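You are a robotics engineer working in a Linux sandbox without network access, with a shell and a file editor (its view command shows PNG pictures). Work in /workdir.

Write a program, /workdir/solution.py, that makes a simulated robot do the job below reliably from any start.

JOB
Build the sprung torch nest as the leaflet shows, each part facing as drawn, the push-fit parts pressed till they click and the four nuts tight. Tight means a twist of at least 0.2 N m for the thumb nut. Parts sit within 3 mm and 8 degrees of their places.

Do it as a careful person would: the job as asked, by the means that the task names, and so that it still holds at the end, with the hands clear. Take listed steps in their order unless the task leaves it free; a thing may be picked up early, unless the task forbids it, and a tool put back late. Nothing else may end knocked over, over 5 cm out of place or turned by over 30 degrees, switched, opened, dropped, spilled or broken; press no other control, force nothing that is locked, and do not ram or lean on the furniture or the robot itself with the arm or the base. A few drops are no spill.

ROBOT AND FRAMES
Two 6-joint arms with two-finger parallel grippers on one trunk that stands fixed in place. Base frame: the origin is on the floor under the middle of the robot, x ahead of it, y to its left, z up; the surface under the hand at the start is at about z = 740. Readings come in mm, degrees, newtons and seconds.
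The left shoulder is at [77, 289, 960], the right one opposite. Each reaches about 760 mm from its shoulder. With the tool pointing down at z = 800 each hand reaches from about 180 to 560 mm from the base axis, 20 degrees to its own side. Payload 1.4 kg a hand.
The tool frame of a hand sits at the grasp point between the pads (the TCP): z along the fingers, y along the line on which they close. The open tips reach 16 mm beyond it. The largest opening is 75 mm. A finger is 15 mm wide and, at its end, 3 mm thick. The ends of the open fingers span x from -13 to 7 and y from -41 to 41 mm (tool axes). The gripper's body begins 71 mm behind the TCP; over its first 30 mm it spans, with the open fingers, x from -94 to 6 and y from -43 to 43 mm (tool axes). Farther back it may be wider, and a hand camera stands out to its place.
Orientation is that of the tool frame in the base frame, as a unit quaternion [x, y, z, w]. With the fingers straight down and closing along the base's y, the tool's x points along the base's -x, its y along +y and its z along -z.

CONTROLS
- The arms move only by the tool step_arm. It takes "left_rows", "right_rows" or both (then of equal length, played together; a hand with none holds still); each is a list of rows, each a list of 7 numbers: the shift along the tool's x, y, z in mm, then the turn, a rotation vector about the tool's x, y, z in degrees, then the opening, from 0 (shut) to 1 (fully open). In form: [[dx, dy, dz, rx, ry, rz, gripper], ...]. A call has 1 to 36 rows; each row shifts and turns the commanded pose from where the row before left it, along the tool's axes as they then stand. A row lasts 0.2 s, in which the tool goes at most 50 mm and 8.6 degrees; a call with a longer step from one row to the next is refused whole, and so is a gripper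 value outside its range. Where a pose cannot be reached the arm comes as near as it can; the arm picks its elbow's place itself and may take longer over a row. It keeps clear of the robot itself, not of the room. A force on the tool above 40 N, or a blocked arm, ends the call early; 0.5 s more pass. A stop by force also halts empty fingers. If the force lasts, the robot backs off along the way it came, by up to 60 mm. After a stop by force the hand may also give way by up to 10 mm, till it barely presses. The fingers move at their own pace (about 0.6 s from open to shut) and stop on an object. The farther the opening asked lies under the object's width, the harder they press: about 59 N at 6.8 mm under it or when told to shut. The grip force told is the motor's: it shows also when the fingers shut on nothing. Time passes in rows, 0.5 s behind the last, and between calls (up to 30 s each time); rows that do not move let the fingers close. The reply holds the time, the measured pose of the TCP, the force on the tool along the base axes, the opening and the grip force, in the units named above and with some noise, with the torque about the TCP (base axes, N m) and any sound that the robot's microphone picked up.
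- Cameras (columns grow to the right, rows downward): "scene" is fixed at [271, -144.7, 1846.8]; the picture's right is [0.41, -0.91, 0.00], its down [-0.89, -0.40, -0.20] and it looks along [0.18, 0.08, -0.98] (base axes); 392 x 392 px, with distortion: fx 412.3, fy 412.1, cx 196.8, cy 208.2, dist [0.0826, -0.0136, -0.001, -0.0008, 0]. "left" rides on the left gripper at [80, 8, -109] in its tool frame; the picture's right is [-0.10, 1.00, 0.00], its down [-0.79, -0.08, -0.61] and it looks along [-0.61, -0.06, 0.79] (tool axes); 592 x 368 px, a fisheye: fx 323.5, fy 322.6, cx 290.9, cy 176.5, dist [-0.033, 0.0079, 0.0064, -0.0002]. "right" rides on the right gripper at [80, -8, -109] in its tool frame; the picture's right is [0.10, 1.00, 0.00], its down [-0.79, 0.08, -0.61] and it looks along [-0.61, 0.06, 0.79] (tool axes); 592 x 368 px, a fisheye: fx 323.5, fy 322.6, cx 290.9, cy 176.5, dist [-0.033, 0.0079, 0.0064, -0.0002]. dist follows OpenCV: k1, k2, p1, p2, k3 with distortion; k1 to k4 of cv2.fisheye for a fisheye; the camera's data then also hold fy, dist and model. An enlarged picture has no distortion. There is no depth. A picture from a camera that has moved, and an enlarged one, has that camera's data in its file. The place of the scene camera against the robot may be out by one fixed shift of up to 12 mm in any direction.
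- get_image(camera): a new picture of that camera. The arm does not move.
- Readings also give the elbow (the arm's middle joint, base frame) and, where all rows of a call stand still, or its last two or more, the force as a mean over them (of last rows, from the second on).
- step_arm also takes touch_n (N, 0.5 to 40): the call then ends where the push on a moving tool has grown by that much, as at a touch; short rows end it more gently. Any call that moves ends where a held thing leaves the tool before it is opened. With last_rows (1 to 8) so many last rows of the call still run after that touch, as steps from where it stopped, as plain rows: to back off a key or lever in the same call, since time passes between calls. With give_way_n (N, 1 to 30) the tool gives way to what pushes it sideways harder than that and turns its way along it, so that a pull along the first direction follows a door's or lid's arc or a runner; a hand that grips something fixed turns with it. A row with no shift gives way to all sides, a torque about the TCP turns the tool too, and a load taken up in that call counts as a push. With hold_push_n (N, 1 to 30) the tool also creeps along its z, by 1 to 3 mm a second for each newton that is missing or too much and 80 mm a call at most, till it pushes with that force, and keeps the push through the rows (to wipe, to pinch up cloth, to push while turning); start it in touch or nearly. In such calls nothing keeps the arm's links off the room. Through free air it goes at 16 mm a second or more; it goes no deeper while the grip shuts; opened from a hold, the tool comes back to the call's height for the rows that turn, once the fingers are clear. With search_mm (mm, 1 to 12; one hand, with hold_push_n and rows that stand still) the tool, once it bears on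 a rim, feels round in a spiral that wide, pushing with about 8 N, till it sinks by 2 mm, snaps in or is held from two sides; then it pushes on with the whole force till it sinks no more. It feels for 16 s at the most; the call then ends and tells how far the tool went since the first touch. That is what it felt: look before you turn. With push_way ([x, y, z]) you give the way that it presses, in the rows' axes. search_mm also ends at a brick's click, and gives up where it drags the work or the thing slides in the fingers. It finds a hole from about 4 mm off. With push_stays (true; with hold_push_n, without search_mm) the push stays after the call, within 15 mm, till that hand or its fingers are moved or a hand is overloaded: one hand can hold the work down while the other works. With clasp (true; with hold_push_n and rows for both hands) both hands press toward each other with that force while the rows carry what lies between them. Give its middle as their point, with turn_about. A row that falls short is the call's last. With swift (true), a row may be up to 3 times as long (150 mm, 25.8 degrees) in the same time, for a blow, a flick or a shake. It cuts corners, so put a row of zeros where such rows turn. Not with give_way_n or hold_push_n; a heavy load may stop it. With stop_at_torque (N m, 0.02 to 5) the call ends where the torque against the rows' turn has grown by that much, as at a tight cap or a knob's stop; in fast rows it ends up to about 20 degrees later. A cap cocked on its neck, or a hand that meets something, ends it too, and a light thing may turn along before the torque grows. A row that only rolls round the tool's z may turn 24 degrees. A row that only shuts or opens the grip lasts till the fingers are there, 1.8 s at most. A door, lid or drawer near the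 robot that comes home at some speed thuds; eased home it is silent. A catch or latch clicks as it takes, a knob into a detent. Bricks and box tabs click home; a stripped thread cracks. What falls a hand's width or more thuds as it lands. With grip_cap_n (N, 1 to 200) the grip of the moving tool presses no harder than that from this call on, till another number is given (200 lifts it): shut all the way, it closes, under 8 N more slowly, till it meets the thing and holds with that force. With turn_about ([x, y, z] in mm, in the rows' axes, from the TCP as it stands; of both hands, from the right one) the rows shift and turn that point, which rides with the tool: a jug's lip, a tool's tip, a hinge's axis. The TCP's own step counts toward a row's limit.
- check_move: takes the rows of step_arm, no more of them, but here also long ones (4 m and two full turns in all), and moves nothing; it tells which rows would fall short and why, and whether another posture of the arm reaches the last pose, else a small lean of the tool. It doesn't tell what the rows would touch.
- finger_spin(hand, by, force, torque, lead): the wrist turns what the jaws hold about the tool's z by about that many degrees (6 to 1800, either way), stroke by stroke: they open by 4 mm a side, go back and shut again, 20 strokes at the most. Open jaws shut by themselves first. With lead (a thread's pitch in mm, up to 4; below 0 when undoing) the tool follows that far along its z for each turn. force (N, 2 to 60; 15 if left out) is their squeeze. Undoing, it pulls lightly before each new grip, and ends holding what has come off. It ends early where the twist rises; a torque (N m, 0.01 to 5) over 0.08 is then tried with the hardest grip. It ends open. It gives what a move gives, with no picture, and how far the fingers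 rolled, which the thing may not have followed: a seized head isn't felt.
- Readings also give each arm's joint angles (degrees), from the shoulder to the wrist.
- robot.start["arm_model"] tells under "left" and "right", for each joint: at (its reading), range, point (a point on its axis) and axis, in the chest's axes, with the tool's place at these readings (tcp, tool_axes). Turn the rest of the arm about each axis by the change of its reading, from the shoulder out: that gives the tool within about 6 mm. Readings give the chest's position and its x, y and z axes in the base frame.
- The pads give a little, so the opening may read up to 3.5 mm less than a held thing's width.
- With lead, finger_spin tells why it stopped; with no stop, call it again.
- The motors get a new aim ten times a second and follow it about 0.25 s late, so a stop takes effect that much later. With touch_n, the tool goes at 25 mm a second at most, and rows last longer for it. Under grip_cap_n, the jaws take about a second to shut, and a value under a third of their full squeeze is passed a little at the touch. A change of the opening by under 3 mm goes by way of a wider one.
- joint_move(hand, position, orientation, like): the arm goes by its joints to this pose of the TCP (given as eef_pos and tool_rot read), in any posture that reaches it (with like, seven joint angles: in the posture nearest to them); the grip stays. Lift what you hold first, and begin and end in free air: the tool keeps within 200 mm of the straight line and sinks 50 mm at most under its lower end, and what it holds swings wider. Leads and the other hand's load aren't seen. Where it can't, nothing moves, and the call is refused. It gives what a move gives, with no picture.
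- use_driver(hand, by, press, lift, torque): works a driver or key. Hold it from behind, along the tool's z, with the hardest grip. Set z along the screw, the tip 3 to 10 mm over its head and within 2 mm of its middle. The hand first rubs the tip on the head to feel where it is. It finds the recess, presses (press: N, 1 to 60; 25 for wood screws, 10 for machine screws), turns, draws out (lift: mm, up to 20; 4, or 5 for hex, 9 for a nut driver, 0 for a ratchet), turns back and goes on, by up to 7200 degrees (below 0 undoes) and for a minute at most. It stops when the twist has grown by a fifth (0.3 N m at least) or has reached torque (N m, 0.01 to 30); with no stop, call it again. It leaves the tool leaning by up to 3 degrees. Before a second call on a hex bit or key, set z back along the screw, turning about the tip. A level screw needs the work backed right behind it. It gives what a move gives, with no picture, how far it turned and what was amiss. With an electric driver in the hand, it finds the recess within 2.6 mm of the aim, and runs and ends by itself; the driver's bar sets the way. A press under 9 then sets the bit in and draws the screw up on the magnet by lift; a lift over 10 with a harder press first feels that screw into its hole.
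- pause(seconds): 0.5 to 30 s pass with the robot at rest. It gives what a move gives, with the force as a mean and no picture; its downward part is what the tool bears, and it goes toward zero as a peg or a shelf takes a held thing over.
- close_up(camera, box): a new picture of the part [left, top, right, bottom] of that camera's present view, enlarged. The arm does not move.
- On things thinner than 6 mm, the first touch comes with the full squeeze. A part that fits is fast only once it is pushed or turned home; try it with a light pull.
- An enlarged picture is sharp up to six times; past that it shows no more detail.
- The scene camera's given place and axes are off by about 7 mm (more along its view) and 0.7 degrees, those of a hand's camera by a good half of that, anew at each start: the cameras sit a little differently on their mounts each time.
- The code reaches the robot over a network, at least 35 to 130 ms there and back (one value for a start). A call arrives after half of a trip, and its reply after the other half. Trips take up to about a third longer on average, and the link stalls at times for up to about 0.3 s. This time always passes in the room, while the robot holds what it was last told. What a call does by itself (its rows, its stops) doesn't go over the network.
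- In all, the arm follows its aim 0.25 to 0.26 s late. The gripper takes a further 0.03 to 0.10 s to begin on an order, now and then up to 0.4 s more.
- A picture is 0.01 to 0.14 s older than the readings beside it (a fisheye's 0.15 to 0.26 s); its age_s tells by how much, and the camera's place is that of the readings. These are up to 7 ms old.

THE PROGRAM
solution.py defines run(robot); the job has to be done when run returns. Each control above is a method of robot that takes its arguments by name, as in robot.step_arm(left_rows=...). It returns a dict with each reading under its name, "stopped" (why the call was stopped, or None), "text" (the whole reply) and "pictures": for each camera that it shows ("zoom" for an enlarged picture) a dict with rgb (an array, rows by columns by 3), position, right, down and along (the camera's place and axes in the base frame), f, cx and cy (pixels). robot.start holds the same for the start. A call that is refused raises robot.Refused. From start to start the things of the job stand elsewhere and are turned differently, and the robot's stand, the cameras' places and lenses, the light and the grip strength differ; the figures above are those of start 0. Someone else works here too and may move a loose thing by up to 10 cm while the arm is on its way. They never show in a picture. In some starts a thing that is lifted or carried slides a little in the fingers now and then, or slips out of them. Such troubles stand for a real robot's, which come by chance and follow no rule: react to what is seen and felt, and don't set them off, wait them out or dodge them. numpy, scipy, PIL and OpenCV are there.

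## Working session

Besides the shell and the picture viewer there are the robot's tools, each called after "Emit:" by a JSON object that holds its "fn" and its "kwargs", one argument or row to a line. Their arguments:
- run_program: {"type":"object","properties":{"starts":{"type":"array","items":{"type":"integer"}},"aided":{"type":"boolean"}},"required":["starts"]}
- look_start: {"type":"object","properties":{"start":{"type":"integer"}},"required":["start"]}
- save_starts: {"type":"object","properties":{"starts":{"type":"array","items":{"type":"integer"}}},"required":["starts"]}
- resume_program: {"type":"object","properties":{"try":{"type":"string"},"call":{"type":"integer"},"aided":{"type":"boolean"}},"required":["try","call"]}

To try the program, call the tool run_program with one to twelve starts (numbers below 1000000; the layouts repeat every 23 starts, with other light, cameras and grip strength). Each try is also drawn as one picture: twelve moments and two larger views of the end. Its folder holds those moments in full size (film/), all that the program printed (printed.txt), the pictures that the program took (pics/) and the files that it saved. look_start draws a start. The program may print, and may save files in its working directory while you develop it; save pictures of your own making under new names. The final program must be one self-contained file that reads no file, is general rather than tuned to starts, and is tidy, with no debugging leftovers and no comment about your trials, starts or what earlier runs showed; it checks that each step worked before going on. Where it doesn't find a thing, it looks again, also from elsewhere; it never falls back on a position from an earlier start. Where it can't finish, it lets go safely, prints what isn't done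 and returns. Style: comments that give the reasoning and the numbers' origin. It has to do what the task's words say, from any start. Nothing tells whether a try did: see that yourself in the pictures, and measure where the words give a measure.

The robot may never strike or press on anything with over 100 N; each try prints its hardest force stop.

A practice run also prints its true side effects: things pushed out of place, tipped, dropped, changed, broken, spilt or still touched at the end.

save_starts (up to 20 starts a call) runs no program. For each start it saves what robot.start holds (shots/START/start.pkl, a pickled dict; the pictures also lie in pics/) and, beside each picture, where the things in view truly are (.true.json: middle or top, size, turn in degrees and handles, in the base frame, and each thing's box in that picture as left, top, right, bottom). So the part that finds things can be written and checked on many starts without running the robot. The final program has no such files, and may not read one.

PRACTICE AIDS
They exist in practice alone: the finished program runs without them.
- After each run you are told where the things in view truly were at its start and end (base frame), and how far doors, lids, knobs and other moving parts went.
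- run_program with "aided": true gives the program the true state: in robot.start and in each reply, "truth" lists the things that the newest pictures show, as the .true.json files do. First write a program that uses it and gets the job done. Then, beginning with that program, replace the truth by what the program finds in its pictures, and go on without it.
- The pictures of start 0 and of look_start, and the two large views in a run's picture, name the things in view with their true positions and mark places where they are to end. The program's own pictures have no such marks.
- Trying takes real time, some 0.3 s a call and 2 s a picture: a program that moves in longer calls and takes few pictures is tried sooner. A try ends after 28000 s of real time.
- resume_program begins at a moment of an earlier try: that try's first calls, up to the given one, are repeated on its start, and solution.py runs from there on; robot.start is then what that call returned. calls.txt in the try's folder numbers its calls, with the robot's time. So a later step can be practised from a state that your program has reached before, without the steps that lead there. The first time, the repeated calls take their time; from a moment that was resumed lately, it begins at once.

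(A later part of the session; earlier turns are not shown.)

```bash
cd /workdir; wc -l src/*.py; cat src/10_geom.py src/20_shape.py src/25_parts.py
```

```text
    78 src/10_geom.py
   155 src/20_shape.py
   130 src/25_parts.py
   162 src/30_view.py
   159 src/40_kin.py
   202 src/50_arm.py
   263 src/60_world.py
   432 src/70_see.py
   335 src/80_work.py
    14 src/90_run.py
  1930 total
import itertools
import math

import cv2
import numpy as np
from scipy.spatial import ConvexHull
from scipy.spatial.transform import Rotation

cv2.setNumThreads(1)

TABLE = 740.0                       # height of the bench, from the task
UP = np.array([0.0, 0.0, 1.0])


# ---------------------------------------------------------------- poses (4 x 4, mm)

def turn(v):
    """Rotation matrix of a rotation vector in radians."""
    return cv2.Rodrigues(np.asarray(v, float))[0]


def unturn(R):
    """Rotation vector in radians of a rotation matrix."""
    return Rotation.from_matrix(R[:3, :3]).as_rotvec()


def pose(p=(0, 0, 0), R=None, yaw=0.0):
    T = np.eye(4)
    T[:3, :3] = turn(UP * math.radians(yaw)) if R is None else R
    T[:3, 3] = p
    return T


def inv(T):
    return pose(-T[:3, :3].T @ T[:3, 3], T[:3, :3].T)


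def apply(T, P):
    return np.asarray(P, float) @ T[:3, :3].T + T[:3, 3]


def nudge(x):
    """Pose of six numbers: a shift, then a rotation vector."""
    return pose(x[:3], turn(x[3:]))


def six(T):
    return np.r_[T[:3, 3], unturn(T)]


def shifted(T, d):
    return pose(T[:3, 3] + d, T[:3, :3])


def yaw_of(T):
    return math.degrees(math.atan2(T[1, 0], T[0, 0]))


def lean_of(T):
    return math.degrees(math.acos(np.clip(T[2, 2], -1, 1)))


def wrap(a, period=360.0):
    return (a + period / 2) % period - period / 2


def unit(v):
    return v / np.maximum(np.linalg.norm(v, axis=-1, keepdims=True), 1e-9)


def norm(v):
    return float(np.linalg.norm(v))


def attitude(heading, tilt):
    """Tool axes with the closing line level: the camera looks toward heading, and the
    fingers swing from straight down by tilt toward that heading (degrees)."""
    return turn(UP * math.radians(heading)) @ turn([0, -math.radians(tilt), 0]) @ np.diag([-1.0, 1, -1])
# ---------------------------------------------------------------- shapes

class Shape:
    """A rigid thing as convex solids, which hide and obstruct, and the edges that a picture shows.
    An edge's tone says whether its inner side is brighter (1), darker (-1) or either (0)."""
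    STEP = 0.4                      # mm between edge points, one pixel of a hand camera at the fingers

    def __init__(self):
        self.solids, self.skins, self.sides = [], [], []    # planes and surface points of each solid; flanks
        self.edges = np.zeros((0, 11))          # point, direction, inward, tone, weight
        self.prisms = []                        # x, y, half length, half width, rounding, top

    def hull(self, points):
        points = np.array(points, float)
        self.solids.append(np.unique(np.round(ConvexHull(points).equations, 5), axis=0))
        if len(points) <= 8:                    # a fisheye bends long edges, so corners alone won't do
            points = np.vstack([np.linspace(a, b, 7) for a, b in itertools.combinations(points, 2)])
        self.skins.append(points)
        return self

    def block(self, x0, x1, y0, y1, z0, z1):
        self.prisms.append(((x0 + x1) / 2, (y0 + y1) / 2, (x1 - x0) / 2, (y1 - y0) / 2, 0, z1))
        return self.hull(list(itertools.product((x0, x1), (y0, y1), (z0, z1))))

    def drum(self, r, z0, z1, x=0.0, y=0.0, weight=1.0):
        a = np.arange(16) * math.pi / 8
        if weight:
            self.sides.append((x, y, r, z0, z1, weight))
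        self.prisms.append((x, y, 0, 0, r, z1))
        return self.hull([(x + r * c, y + r * s, z) for c, s in zip(np.cos(a), np.sin(a)) for z in (z0, z1)])

    def sleeve(self, inner, outer, top, weight=1.0):
        """A hollow drum, made of twelve staves."""
        for a in np.arange(12) * math.pi / 6:
            self.hull([(r * math.cos(b), r * math.sin(b), z) for r in (inner + 0.8, outer)
                       for b in (a - 0.01, a + 0.54) for z in (0, top)])
        self.sides.append((0, 0, outer, 0, top, weight))
        self.prisms.append((0, 0, 0, 0, outer, top))
        return self

    def _add(self, P, D, N, tone, weight):
        rest = np.tile([tone, weight], (len(P), 1))
        self.edges = np.vstack([self.edges, np.c_[P, np.broadcast_to(D, P.shape), np.broadcast_to(N, P.shape), rest]])
        return self

    def line(self, a, b, inward=(0, 0, 0), tone=0, weight=1.0, trim=1.0):
        a, b = np.array(a, float), np.array(b, float)
        s = np.arange(trim, norm(b - a) - trim, self.STEP)[:, None]
        return self._add(a + s * unit(b - a), unit(b - a), inward, tone, weight)

    def loop(self, xy, z, tone=0, weight=1.0, trim=1.0, inward=None):
        """A level outline through corners given anticlockwise."""
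        for a, b in zip(xy, xy[1:] + xy[:1]):
            self.line((*a, z), (*b, z), inward or unit(np.array([a[1] - b[1], b[0] - a[0], 0.0])), tone, weight, trim)
        return self

    def circle(self, r, z, x=0.0, y=0.0, tone=0, weight=1.0):
        a = np.linspace(0, 2 * math.pi, int(2 * math.pi * r / self.STEP), endpoint=False)
        out = np.c_[np.cos(a), np.sin(a), 0 * a]
        return self._add([x, y, z] + r * out, np.cross(UP, out), -out, tone, weight)

    def roller(self, r, x, z, y0, y1, weight=1.0):
        """A drum that lies along y, with the rims of both its ends."""
        a = np.linspace(0, 2 * math.pi, 64, endpoint=False)
        out = np.c_[np.cos(a), 0 * a, np.sin(a)]
        for y in (y0, y1):
            self._add([x, y, z] + r * out, np.cross([0, 1, 0], out), -out, 0, weight)
        self.prisms.append((x, (y0 + y1) / 2, r, (y1 - y0) / 2, 0, z + r))
        return self.hull(np.vstack([[x, y, z] + r * out[::4] for y in (y0, y1)]))

    def casing(self, hx, hy, top):
        """A box with all its edges; highlights blur those of its top."""
        self.block(-hx, hx, -hy, hy, 0, top).loop(rect(hx, hy), top, trim=1.5, weight=0.6)
        for x, y in rect(hx, hy):
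            self.line((x, y, 0), (x, y, top), trim=1.5)
        return self.loop(rect(hx, hy), 0, trim=1.5)

    def join(self, other, z):
        """Adds another shape, raised by z."""
        self.solids += [np.c_[planes[:, :3], planes[:, 3] - z * planes[:, 2]] for planes in other.solids]
        self.skins += [skin + UP * z for skin in other.skins]
        self.sides += [(x, y, r, z0 + z, z1 + z, weight) for x, y, r, z0, z1, weight in other.sides]
        self.prisms += [(*prism[:5], prism[5] + z) for prism in other.prisms]
        self.edges = np.vstack([self.edges, other.edges + np.eye(11)[2] * z])
        return self

    def outline(self, eye):
        """All edges as seen from eye: the fixed ones and the flanks of the drums."""
        rows = [self.edges]
        for x, y, r, z0, z1, weight in self.sides:
            d = math.hypot(eye[0] - x, eye[1] - y)
            if d > 1.2 * r:
                z = np.arange(z0 + 0.8, z1 - 0.8, self.STEP)
                for side in (-1, 1):
                    a = math.atan2(eye[1] - y, eye[0] - x) + side * math.acos(r / d)
                    c, s = math.cos(a), math.sin(a)
                    flank = np.tile([x + r * c, y + r * s, 0, 0, 0, 1, -c, -s, 0, 0, weight], (len(z), 1))
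                    flank[:, 2] = z
                    rows.append(flank)
        return np.vstack(rows)

    def hides(self, eye, P, grow=-0.25):
        """Which points lie behind this shape, made larger by grow, as seen from eye."""
        out = np.zeros(len(P), bool)
        for planes in self.solids:
            start = planes[:, :3] @ eye + planes[:, 3] - grow
            rate = (P - eye) @ planes[:, :3].T
            t = -start / np.where(np.abs(rate) < 1e-9, 1e-9, rate)
            enter = np.where(rate < 0, t, 0).max(1)
            leave = np.where(rate >= 0, t, 1).min(1)
            out |= enter < np.minimum(leave, 1)
        return out


def rect(hx, hy, x=0.0, y=0.0):
    return [(x - hx, y - hy), (x + hx, y - hy), (x + hx, y + hy), (x - hx, y + hy)]


def gripper_shape(width):
    """The hand in the tool frame, as the hand cameras show it. A finger has a straight edge at
    x = 7 and a sloping back, and thickens from 2.5 mm at its tip to 24 mm at its root."""
    g = Shape()
    for s in (-1, 1):
        def at(x, thick, z):
            return x, s * (width / 2 + thick), z

        def level(z, back, thick):
            return [at(x, t, z) for x in (7, back) for t in (0, thick)]
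        g.hull(level(16, -6.5, 2.5) + level(-12, -29.5, 7.3))
        g.hull(level(-12, -29.5, 7.3) + level(-48, -60, 22.2) + level(-64, -92, 24))
        g.line(at(7, 2.5, 15), at(7, 7.3, -12), (0, -s, 0), -1).line(at(7, 7.3, -12), at(7, 22.2, -48), (0, -s, 0), -1)
        g.line(at(-7, 0, 15), at(-48.6, 1.9, -35), (1, 0, 0), -1)
        g.line(at(7, 0.5, 16), at(-6, 0, 16), (0, 0, -1), -1, 3, trim=0.5)
        g.line(at(7, 1.2, -5), at(7, 4.2, -55), weight=0.3)
    half = max(46, width / 2 + 24)
    return g.block(-94, 7, -half, half, -100, -58)


def hand_points(width, side):
    """Points on the hand's outside in the tool frame, to keep it off things."""
    P = []
    for z in np.r_[16:-12:-4, -12:-65:-6.5]:
        back = np.interp(z, (-64, -48, -12, 16), (-92, -60, -29.5, -6.5))
        thick = np.interp(z, (-64, -48, -12, 16), (24, 22.2, 7.3, 2.5))
        P += [(x, s * (width / 2 + t), z) for x in np.linspace(7, back, 3 + int(-back / 12)) for s in (-1, 1)
              for t in np.linspace(0, thick, 2 + int(thick / 10))]
    across = np.linspace(-43, 43, 13)                       # the body, as the task gives it
    P += [(x, y, -71) for x in np.linspace(-94, 6, 9) for y in across]
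    P += [(x, y, z) for x in (-94, 6) for y in across for z in (-81, -91, -101)]
    P += [(50 * math.cos(a) - 44, 50 * math.sin(a), z) for a in np.arange(12) * math.pi / 6 for z in range(-120, -290, -32)]
    # The camera is a box of 20 by 20 by 24 mm behind its lens, on a thin strut.
    y = 8 if side == "left" else -8
    P += [(80 + 0.79 * up + 0.61 * back, y + aside, 0.61 * up - 0.79 * back - 109) for up in (-10, 0, 10) for aside in (-11, 0, 11) for back in (0, 12, 24)]
    P += [(x, y + aside, -113) for x in range(6, 80, 8) for aside in (-6, 6)]
    return np.array(P, np.float32)
# ---------------------------------------------------------------- the kit

# Sizes in mm, measured on enlarged pictures of the parts. A part's frame lies in the middle of its
# underside, with the nest's axes: x to the right as seen from the front label, y to the back.
DECK, POST_TOP, PIN_TOP, POCKET_TOP = 17.7, 78.0, 29.7, 24.65
POSTS, PINS = rect(86, 34), [(-52, 0), (52, 0)]
SPRING_LENGTH, PLATE_THICKNESS, TUBE_TOP = 30.0, 8.0, 112.0
PLATE_WEIGHT = 4.3                  # N: 160 cubic cm of aluminium; the other parts weigh too little to matter


def socket(s, hx, hy, floor, top):
    """Adds a bright oblong wall that stands on a dark floor."""
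    s.block(-hx, hx, -hy, hy, floor, top).loop(rect(hx, hy), top, weight=1.5)
    for x, y in rect(hx, hy):
        s.line((x, y, floor), (x, y, top))
    return s.loop(rect(hx, hy), floor, tone=1, inward=(0, 0, 1))


def base_shape():
    outline = rect(109.7, 51.7)             # 220 by 104 with rounded edges, on feet
    s = Shape().block(-109.7, 109.7, -51.7, 51.7, 1.7, DECK - 0.4).loop(outline, DECK - 0.4, trim=3)
    s.loop(outline, 1.7, tone=-1, inward=(0, 0, 1), trim=3, weight=0.5)
    for x, y in outline:
        s.line((x, y, 1.7), (x, y, DECK), trim=2, weight=0.5)
    for x, y in POSTS:                      # the thread begins at 59.5
        s.drum(4, DECK, 60, x, y).drum(3.85, 60, POST_TOP - 2.5, x, y, weight=0.5).circle(2.96, POST_TOP, x, y, weight=3)
        s.circle(4, DECK, x, y).circle(3.9, 59.5, x, y, weight=2)
    for x, y in PINS:
        s.drum(3, DECK, PIN_TOP - 1.2, x, y).circle(2.2, PIN_TOP, x, y).circle(3, DECK, x, y)
    return socket(s, 17.27, 10.32, DECK, POCKET_TOP)


def plate_shape():
    t = PLATE_THICKNESS
    s = Shape().block(-100, -22, -48, 48, 0, t).block(22, 100, -48, 48, 0, t).block(-22, 22, -26, 26, 0, t)
    half = [(-100, -48), (-22, -48), (-22, -26), (22, -26), (22, -48), (100, -48)]
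    rim = half + [(-x, -y) for x, y in half]
    s.loop(rim, t, trim=3, weight=0.7).loop(rim, 0, trim=3, weight=0.5)
    for x, y in POSTS:
        s.circle(6.3, t, x, y, weight=0.5)
    for x, r, top in ((-52, 16.64, 21), (52, 22.45, 15.05)):
        s.drum(r, t, top - 1.6, x).circle(r - 0.8, top, x, tone=1).circle(r, t, x, tone=1)
    return socket(s, 16.8, 23.35, t, 13.95)


def switch_shape():
    s = Shape().casing(14, 7, 18).roller(3.12, 11, 26, -3, 3, weight=2)
    return s.block(-14, 9, -2.5, 2.5, 21.5, 22.6).loop(rect(11.5, 2.5, -2.5), 22.6)


def sensor_shape():
    return Shape().casing(13.5, 20.3, 16.8).roller(4.8, 0, 11.5, -28.7, -20.3).circle(1.87, 17.6, -8.95, -15.2, weight=2)


def buffer_shape():
    return Shape().drum(9, 0.6, 23.8).circle(8, 25, weight=0.7).circle(9, 1).circle(3.2, 25, weight=2)


def spring_shape():
    s = Shape().drum(9.5, 0, SPRING_LENGTH, weight=0.3).circle(9.5, 0.3)
    return s.circle(9.45, SPRING_LENGTH).circle(4.8, SPRING_LENGTH, weight=2)


def bush_shape():
    s = Shape().drum(11, 8, 15.2).drum(5.95, 1.2, 8, weight=0.5)
    return s.circle(10.5, 16).circle(11, 8).circle(4.22, 15.55).circle(4.8, 0, weight=0.5)


def nut_shape():
    s = Shape().drum(13.2, 6, 14.3).drum(8, 0.3, 5.4)
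    return s.circle(12.46, 15).circle(12.9, 5.4).circle(8, 0).circle(4.36, 15, weight=2)


def ring_shape():
    return Shape().sleeve(22.6, 28, 18).circle(28, 18).circle(28, 0).circle(24.47, 18).circle(22.8, 1.4, weight=0.5)


def tube_shape():
    return Shape().sleeve(17.6, 20.9, TUBE_TOP, weight=0.5).circle(20.9, TUBE_TOP).circle(20.9, 0).circle(17.6, TUBE_TOP)


TILTS = np.array([-10, 0, 10, 18, 25, 30, 35, 40, 45, 50, 53, 56, 60, 70, 80])
HEADINGS = np.arange(0, 360, 10)
PINCH = np.array([2.0, 0, 13])          # this point of the tool lies on a held part's axis


def grasp(low, heading, tilt):
    """The tool's pose in a part's frame, with the lowest corner of a fingertip at the height low."""
    R = attitude(heading, tilt)
    drop = -((np.array([[7, 0, 16], [-6.5, 0, 16]]) - PINCH) @ R.T)[:, 2].min()
    return pose(UP * (low + drop) - R @ PINCH, R)


class Kind:
    """A sort of part.
    hue: its colour's direction from the bench's in degrees (see likeness), None for white.
    spots, level: where the leaflet puts it, in the base's frame.
    depth: how far above that level it first meets its post or socket.
    width: between the pads; one number for a round part, else two, for a grasp across its x and its y.
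    low: how far the fingertips stay above its underside, to clear the socket's rim.
    faced: whether the leaflet says which way it faces."""

    def __init__(self, name, shape, hue, spots, level, depth, width, low, faced=False, clicks=False):
        self.name, self.shape, self.hue, self.depth, self.low = name, shape, hue, depth, low
        self.faced, self.clicks = faced, clicks
        self.seats = [pose((x, y, level)) for x, y in spots]
        self.round = np.isscalar(width)
        self.widths = np.array([width if self.round else np.nan if h % 90 else width[int(h % 180 == 0)] for h in HEADINGS], float)
        self.grasps = np.array([[grasp(z, h, t) for h in HEADINGS] for t, z in np.broadcast(TILTS, low)])
        skin = np.vstack(shape.skins)
        self.radius, self.height = np.hypot(skin[:, 0], skin[:, 1]).max(), skin[:, 2].max()


MIDDLE, RESTING = [(0, 0)], DECK + SPRING_LENGTH
UPPER_DECK = RESTING + PLATE_THICKNESS
BASE, NEST = base_shape(), base_shape().join(plate_shape(), RESTING)
SWITCH = Kind("limit switch", switch_shape(), -155, MIDDLE, DECK, POCKET_TOP - DECK, (28, 14), 11, faced=True, clicks=True)
BUFFER = Kind("stop buffer", buffer_shape(), -50, PINS, DECK, PIN_TOP - DECK, 18, 8, clicks=True)
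RED = Kind("red spring", spring_shape(), 0, [p for p in POSTS if p[0] < 0], DECK, POST_TOP - DECK, 19, 10)
BLUE = Kind("blue spring", spring_shape(), 115, [p for p in POSTS if p[0] > 0], DECK, POST_TOP - DECK, 19, 10)
PLATE = Kind("plate", plate_shape(), None, MIDDLE, RESTING, POST_TOP - RESTING, (33.4, 47), 8.3, faced=True)
BUSH = Kind("guide bush", bush_shape(), None, POSTS, RESTING, POST_TOP - RESTING, 22, 10.3)
NUT = Kind("thumb nut", nut_shape(), -73, POSTS, POST_TOP - 6, 6, 26, 6)       # as it sits before the thread takes it
SENSOR = Kind("sensor", sensor_shape(), -83, MIDDLE, UPPER_DECK, 6, (27, 49), 10.5, faced=True, clicks=True)
SENSOR.grasps[:, HEADINGS % 180 == 0, 1, 3] -= 4.2         # lengthwise, one pad bears on the connector's end
RING = Kind("ring", ring_shape(), 174, [(52, 0)], UPPER_DECK, 7, 56, 8, clicks=True)
# Held at half height, the tube's foot shows in the picture; a hand that lies flatter holds it higher, or its camera would meet the bench.
TUBE = Kind("tube", tube_shape(), None, [(-52, 0)], UPPER_DECK, 13, 42, np.where(TILTS <= 53, 52, 80), faced=True, clicks=True)
LEAFLET = [SWITCH, BUFFER, RED, BLUE, PLATE, BUSH, NUT, SENSOR, RING, TUBE]      # the order of its steps
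NUT_HOME, PITCH = RESTING + 16, 1.25         # the nut ends on its bush; M8 thread
```

```bash
cd /workdir; cat src/60_world.py
```

```text
# ---------------------------------------------------------------- the bench, and plans to move things on it

class Thing:
    """A part. Its pose T is in the room's frame while it is loose, and in the base's once it is fitted."""

    def __init__(self, kind, T):
        self.kind, self.T, self.fitted = kind, T, False
        self.looked_at = False          # till then its place is rough and its facing unknown
        self.retaken = self.tight = False


class Leg:
    """One carry: the arm, its pose in the part's frame, the part's width and the opening to approach it with, the turn
    that the closing fingers give the part, and its pose at the end, in the base's frame if this is the last."""

    def __init__(self, arm, grasp, width, play, skew, end, last):
        self.arm, self.grasp, self.width, self.skew, self.end, self.last = arm, grasp, width, skew, end, last
        self.opening = min(arm.FULL, width + 2 * play)

    def above(self, thing, up, back):
        """The tool's pose so far above the grasp, and so far back toward the camera's side."""
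        T = thing.T @ pose(yaw=self.skew) @ self.grasp
        return shifted(T, up * UP + back * unit(T[:3, 0] * [1, 1, 0]))


def parking(side):
    """High beside the shoulder, where a resting hand is out of the other's way."""
    return pose((300, 270 if side == "left" else -270, 990), attitude(0, 8))


def excess(x, scale):
    return (np.maximum(x, 0) / scale) ** 2


class Bench:
    PLAY_OPEN, PLAY_RELEASE = 6.0, 3.5      # mm between a pad and the part, before a grasp and after it
    PLAY_TURN = 8.0                         # the same while the open hand swings back round a nut
    SPOTS = np.array([(x, y, TABLE) for x in range(300, 580, 25) for y in range(-350, 351, 25)], float)
    HOVER = 22.0                            # mm above a grasp from where the part is looked at

    def __init__(self, arms, belief):
        self.arms, self.belief = arms, belief
        self.things, self.strangers = [], []
        self.fence = None

    def where(self, thing):
        return self.belief.base() @ thing.T if thing.fitted else thing.T

    def loose(self, kind):
        return [t for t in self.things if t.kind is kind and not t.fitted]

    def seated(self, kind, seat):
        return next((t for t in self.things if t.kind is kind and t.fitted and norm(t.T[:2, 3] - seat[:2, 3]) < 9), None)

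    def nest(self):
        """The base's shape, with the plate once the four bushes have centred that."""
        return NEST if sum(t.kind is BUSH and t.fitted for t in self.things) == 4 else BASE

    def standing(self, skip=None):
        """Shape and pose of everything on the bench."""
        nest = self.nest()
        return [(nest, self.belief.base())] + [(t.kind.shape, self.where(t)) for t in self.things + self.strangers
                                               if t is not skip and not (t.kind is PLATE and nest is NEST)]

    def fence_in(self):
        """Walls and other people's things lie outside the outline of the kit and the shoulders."""
        P = [arm.links.foot[:2] for arm in self.arms]
        for shape, T in [(BASE, self.belief.base())] + [(t.kind.shape, self.where(t)) for t in self.things]:
            P += list(apply(T, np.vstack(shape.skins)[::5])[:, :2])
        self.fence = ConvexHull(np.array(P)).equations.astype(np.float32)

    def beyond(self, P):
        return (P[..., :2] @ self.fence[:, :2].T + self.fence[:, 2]).max(-1)

    def gaps(self, P, skip=None, far=30.0):
        """Each point's distance from the bench and from what stands on it, up to far. Things count as
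        solid down to the bench, so the way straight up from a free place is free too."""
        flat = P.reshape(-1, 3)
        gap = np.minimum(flat[:, 2] - TABLE, far)
        for shape, T in self.standing(skip):
            prisms = np.array(shape.prisms)
            extent = (np.hypot(np.abs(prisms[:, 0]) + prisms[:, 2], np.abs(prisms[:, 1]) + prisms[:, 3]) + prisms[:, 4]).max() + far
            near = np.flatnonzero(flat[:, 2] < T[2, 3] + prisms[:, 5].max() + far)
            near = near[(np.abs(flat[near, :2] - T[:2, 3]) < extent).all(1)]
            X, Y, Z = apply(inv(T), flat[near]).T
            for x, y, hx, hy, r, top in prisms:
                aside = np.hypot(np.maximum(np.abs(X - x) - hx, 0), np.maximum(np.abs(Y - y) - hy, 0)) - r
                gap[near] = np.minimum(gap[near], np.hypot(np.maximum(aside, 0), np.maximum(Z - top, 0)))
        return gap.reshape(P.shape[:-1])

    def strain(self, arm, poses):
        """A cost for each tool pose from the arm's posture alone; infinite where it can't be taken."""
        q = arm.joints(poses)
        room, angles = Links.room(q), np.degrees(q)
        # A straight elbow places poorly, and the calibration holds best with the wrist near its middle.
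        cost = 1.5 * excess(12 - room, 12) + 3 * excess(50 - angles[..., 2], 40)
        cost += excess(np.abs(angles[..., 4]), 70) + excess(np.abs(angles[..., 5]), 150)
        other = parking("right" if arm.side == "left" else "left")[:2, 3]
        for point in ((0, 0, 0, 1), (80, 0, -109, 1), (-44, 0, -240, 1)):      # TCP, camera, wrist
            p = poses @ np.array(point)
            room = np.minimum(room, np.minimum(p[..., 0] - 185, np.linalg.norm(p[..., :2] - other, axis=-1) - 170))
        return np.where(room > 0, cost, np.inf)

    def crowding(self, arm, poses, opening, skip):
        """A cost for each of a list of tool poses from how near the hand comes to things."""
        points = hand_points(opening, arm.side)
        P = points @ poses[:, :3, :3].transpose(0, 2, 1).astype(np.float32) + poses[:, None, :3, 3].astype(np.float32)
        # The fingertips are placed to a millimetre or two, the rest of the hand is known less well.
        need = np.minimum(10, 0.06 * np.linalg.norm(points - PINCH, axis=1))
        gaps = self.gaps(P, skip, 18)
        spare = (gaps - need).min(1)
        cost = 2 * excess(7 - spare, 7) + 4 * excess(-spare, 2) + excess(self.beyond(P[:, ::7]).max(1) - 15, 12)
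        return np.where((gaps - 0.3 * need).min(1) > 0, cost, np.inf)

    def options(self, kind, T, rise, wanted=True, play=None, skip=None):
        """The cost of every wanted grasp [arm, tilt, heading] of a part at T, from which the hand also has
        to rise by so much. With play, the hand's room among the things counts too."""
        poses = T @ kind.grasps
        high = poses.copy()
        high[..., 2, 3] += rise
        cost = np.array([np.maximum(self.strain(arm, poses), self.strain(arm, high)) for arm in self.arms])
        cost = np.where(wanted, cost + excess(TILTS - 25, 30)[:, None] + excess(10 - TILTS, 20)[:, None], np.inf)
        widths = np.where(np.isnan(kind.widths), np.nanmin(kind.widths), kind.widths)
        for (arm, own), width in itertools.product(zip(self.arms, cost), np.unique(widths) if play else ()):
            pick = np.isfinite(own) & (widths == width)
            if pick.any():
                own[pick] += self.crowding(arm, poses[pick], min(arm.FULL, width + 2 * play), skip)
        return cost

    def plan(self, thing, seat):
        """The next carry that brings a loose thing to its seat: straight there if one grasp suits both
        ends well, else to a free spot where it can be taken anew, turned or by the other arm."""
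        kind, free = thing.kind, not (thing.kind.faced and thing.looked_at)
        allowed = np.isfinite(kind.widths) | free
        # Where the arm can't square up to a far box, the closing fingers turn the box to suit them.
        for skew in (0,) if kind.round or free else (0, 12, -12, 24, -24, 35, -35):
            play = self.PLAY_OPEN + kind.radius * math.sin(math.radians(abs(skew))) * (kind is not PLATE) / 2
            take = self.options(kind, thing.T @ pose(yaw=skew), self.HOVER, allowed, play, thing)
            if take.min() < 9:
                break
        if kind in (PLATE, SENSOR):     # their lengthwise grasps are the less sure
            take = take + 3 * (HEADINGS % 180 == 0) * (not free)
        give = self.options(kind, self.belief.base() @ seat, kind.depth + 15, allowed & (TILTS[:, None] < 60), self.PLAY_RELEASE, thing)
        direct = take + (give.min(2, keepdims=True) if free else give)
        a, t, h = np.unravel_index(direct.argmin(), direct.shape)
        twist = HEADINGS[give[a, t].argmin()] - HEADINGS[h] if free else 0
        cost, choice = direct.min(), (a, t, h, seat @ pose(yaw=twist), True)
        detour = 3.0                    # a second grasp costs time and is one more chance of a slip
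        if np.isfinite(take.min()) and cost > take.min() + give.min() + detour:
            staged, first = self.stage(thing, take, give, free)
            if staged + detour < cost:
                cost, choice = staged, first
        if not np.isfinite(cost):
            raise Trouble(f"no hand can bring the {kind.name} to its place")
        a, t, h, end, last = choice
        return Leg(self.arms[a], kind.grasps[t, h], kind.widths[h] if np.isfinite(kind.widths[h]) else np.nanmax(kind.widths), play, skew, end, last)

    def stage(self, thing, take, give, free):
        """The best carry to a free spot, with the cost of both carries."""
        kind = thing.kind
        ends = [c.min(2, keepdims=True) + 0 * HEADINGS if free else c for c in (take, give)]

        def both_legs(there):
            return (ends[0] + there).min() + (ends[1] + there).min()

        spots = []
        for p, room in zip(self.SPOTS, self.elbow_room(self.SPOTS, thing)):
            if room > min(kind.radius, 50) + 12:
                there = self.options(kind, pose(p), self.HOVER)
                cramped = excess(kind.radius + 60 - room, 40) + norm(p - thing.T[:3, 3]) / 1000
                spots += [(both_legs(np.roll(there, -k, 2)) + cramped, cramped, p, k) for k in range(1 if free else len(HEADINGS))]
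        best, tried = (np.inf, None), 0
        for rough, cramped, p, k in sorted(spots, key=lambda s: s[0]):
            if rough >= best[0] or tried >= (25 if best[1] else 150):
                break
            T = pose(p, yaw=HEADINGS[k])
            if self.elbow_room(apply(T, kind.shape.edges[::12, :3]), thing).min() < 12:
                continue
            tried += 1
            there = self.options(kind, T, self.HOVER, np.isfinite(ends).any(0), self.PLAY_OPEN, thing)
            if both_legs(there) + cramped < best[0]:
                a, t, h = np.unravel_index((ends[0] + there).argmin(), there.shape)
                first = take[a, t].argmin() if free else h
                best = both_legs(there) + cramped, (a, t, first, T @ pose(yaw=HEADINGS[h] - HEADINGS[first]), False)
        return best

    def refuge(self, arm, thing, grip):
        """A free spot where the arm can set down the thing that it holds so."""
        ends = np.array([pose(p, yaw=yaw) for p in self.SPOTS[self.elbow_room(self.SPOTS, thing) > thing.kind.radius + 12] for yaw in HEADINGS])
        if len(ends):
            tools = ends @ inv(grip)
            cost = self.strain(arm, tools) + np.linalg.norm(tools[:, :3, 3] - arm.tool()[:3, 3], axis=1) / 300
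            good = np.argsort(cost)[:150]
            cost = cost[good] + self.crowding(arm, tools[good], arm.width + 2 * self.PLAY_OPEN, thing)
            if np.isfinite(cost.min()):
                return ends[good[cost.argmin()]]
        raise Trouble(f"there is no room to put down the {thing.kind.name}")

    def plan_strokes(self, nut):
        """The arm, the tilt and the headings, running clockwise, of the best stroke to turn a nut with."""
        top = self.where(nut)
        cost = np.maximum(*(self.options(NUT, shifted(top, -UP * down), 25, TILTS[:, None] <= 53, self.PLAY_TURN, nut) for down in (0, 10)))
        best = (np.inf, None)
        for n in range(4, 16):
            windows = np.array([np.roll(cost, -k, 2) for k in range(n)])
            # Short strokes mean many new grips.
            score = windows.mean(0) + 0.3 * windows.max(0) + 50 / (n - 1)
            if score.min() < best[0]:
                a, t, h = np.unravel_index(score.argmin(), score.shape)
                best = score.min(), (self.arms[a], TILTS[t], HEADINGS[h] + np.linspace(10 * (n - 1), 0, 1 + math.ceil(10 * (n - 1) / 7.5)))
        if best[1] is None:
            raise Trouble("no hand has room to turn the thumb nut")
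        return best[1]

    def viewpoints(self, P):
        """Arms and tool poses, best first, that look at a point from above with the fingers well short of it."""
        turns = np.array([pose(R=attitude(h, t)) for h in HEADINGS for t in TILTS[:8]])
        found = []
        for arm, distance in itertools.product(self.arms, (240, 290, 350)):
            poses, mount = turns.copy(), arm.mount()
            poses[:, :3, 3] = P - turns[:, :3, :3] @ (mount[:3, 3] + distance * mount[:3, 2])
            cost = self.strain(arm, poses) + distance / 60 + 2 * excess(turns[:, 2, 2] + 0.97, 0.1)
            good = np.argsort(cost)[:12]
            cost = cost[good] + self.crowding(arm, poses[good], arm.FULL, None)
            found += [(c, arm, T) for c, T in zip(cost, poses[good]) if np.isfinite(c)]
        views = []
        for _, arm, T in sorted(found, key=lambda view: view[0]):
            if all(norm(T[:3, 3] - other[:3, 3]) > 70 for _, other in views):
                views.append((arm, T))
        return views

    def elbow_room(self, P, skip):
        """How far each point lies, seen from above, from the other things and inside the fence."""
        room = -self.beyond(P) + 15
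        for shape, T in self.standing(skip):
            X, Y, _ = apply(inv(T), P).T
            for x, y, hx, hy, r, _ in shape.prisms:
                room = np.minimum(room, np.hypot(np.maximum(np.abs(X - x) - hx, 0), np.maximum(np.abs(Y - y) - hy, 0)) - r)
        return room

    def route(self, arm, goal, opening, held=None, grip=None):
        """Joints, one set a row, that take the hand up, across at the lowest clear height and down to goal."""
        points = hand_points(opening, arm.side)
        if held:
            r, steps = held.kind.radius, np.linspace(-1, 1, 3 + int(held.kind.radius / 5))
            disc = [(r * x, r * y, z) for x in steps for y in steps for z in (0, held.kind.height) if math.hypot(x, y) <= 1]
            points = np.vstack([points, apply(grip, disc)])
        start, last = arm.tool(), arm.joints(goal[None])[0]
        if Links.room(last) < -2:
            raise Trouble(f"a pose is out of the {arm.side} arm's reach")
        for z in np.arange(min(start[2, 3], goal[2, 3]), TABLE + 330, 15):
            tops = [shifted(T, UP * max(0, z - T[2, 3])) for T in (start, goal)]
            a, b = np.clip(arm.joints(np.array(tops)), Links.LOW, Links.HIGH)
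            way = max(norm(tops[1][:3, 3] - tops[0][:3, 3]), 330 * np.abs(b - a).max())
            poses = np.array([arm.tool(q) for q in np.linspace(a, b, 2 + int(way / 12))])
            # The arm cuts corners and sags on the way: it needs up to 20 mm more room between the ends.
            ends = np.minimum(np.arange(len(poses)), np.arange(len(poses))[::-1])
            if self.fence is None or (self.gaps(np.array([apply(T, points) for T in poses]), held).min(1) >= np.minimum(20, 4 + 5 * ends)).all():
                break
        up = np.clip(arm.line(tops[0], 18), Links.LOW - 0.05, Links.HIGH + 0.05) if tops[0][2, 3] > start[2, 3] + 1 else np.zeros((0, 6))
        down = np.clip(arm.line(goal, 18, tops[1]), Links.LOW - 0.05, Links.HIGH + 0.05) if tops[1][2, 3] > goal[2, 3] + 1 else last[None]
        s = np.linspace(0, 1, 3 + int(way / (18 if arm.weight else 32)))[1:, None]
        return np.vstack([up, a + (b - a) * (s + s * s * (3 - 2 * s)) / 2, down])
```

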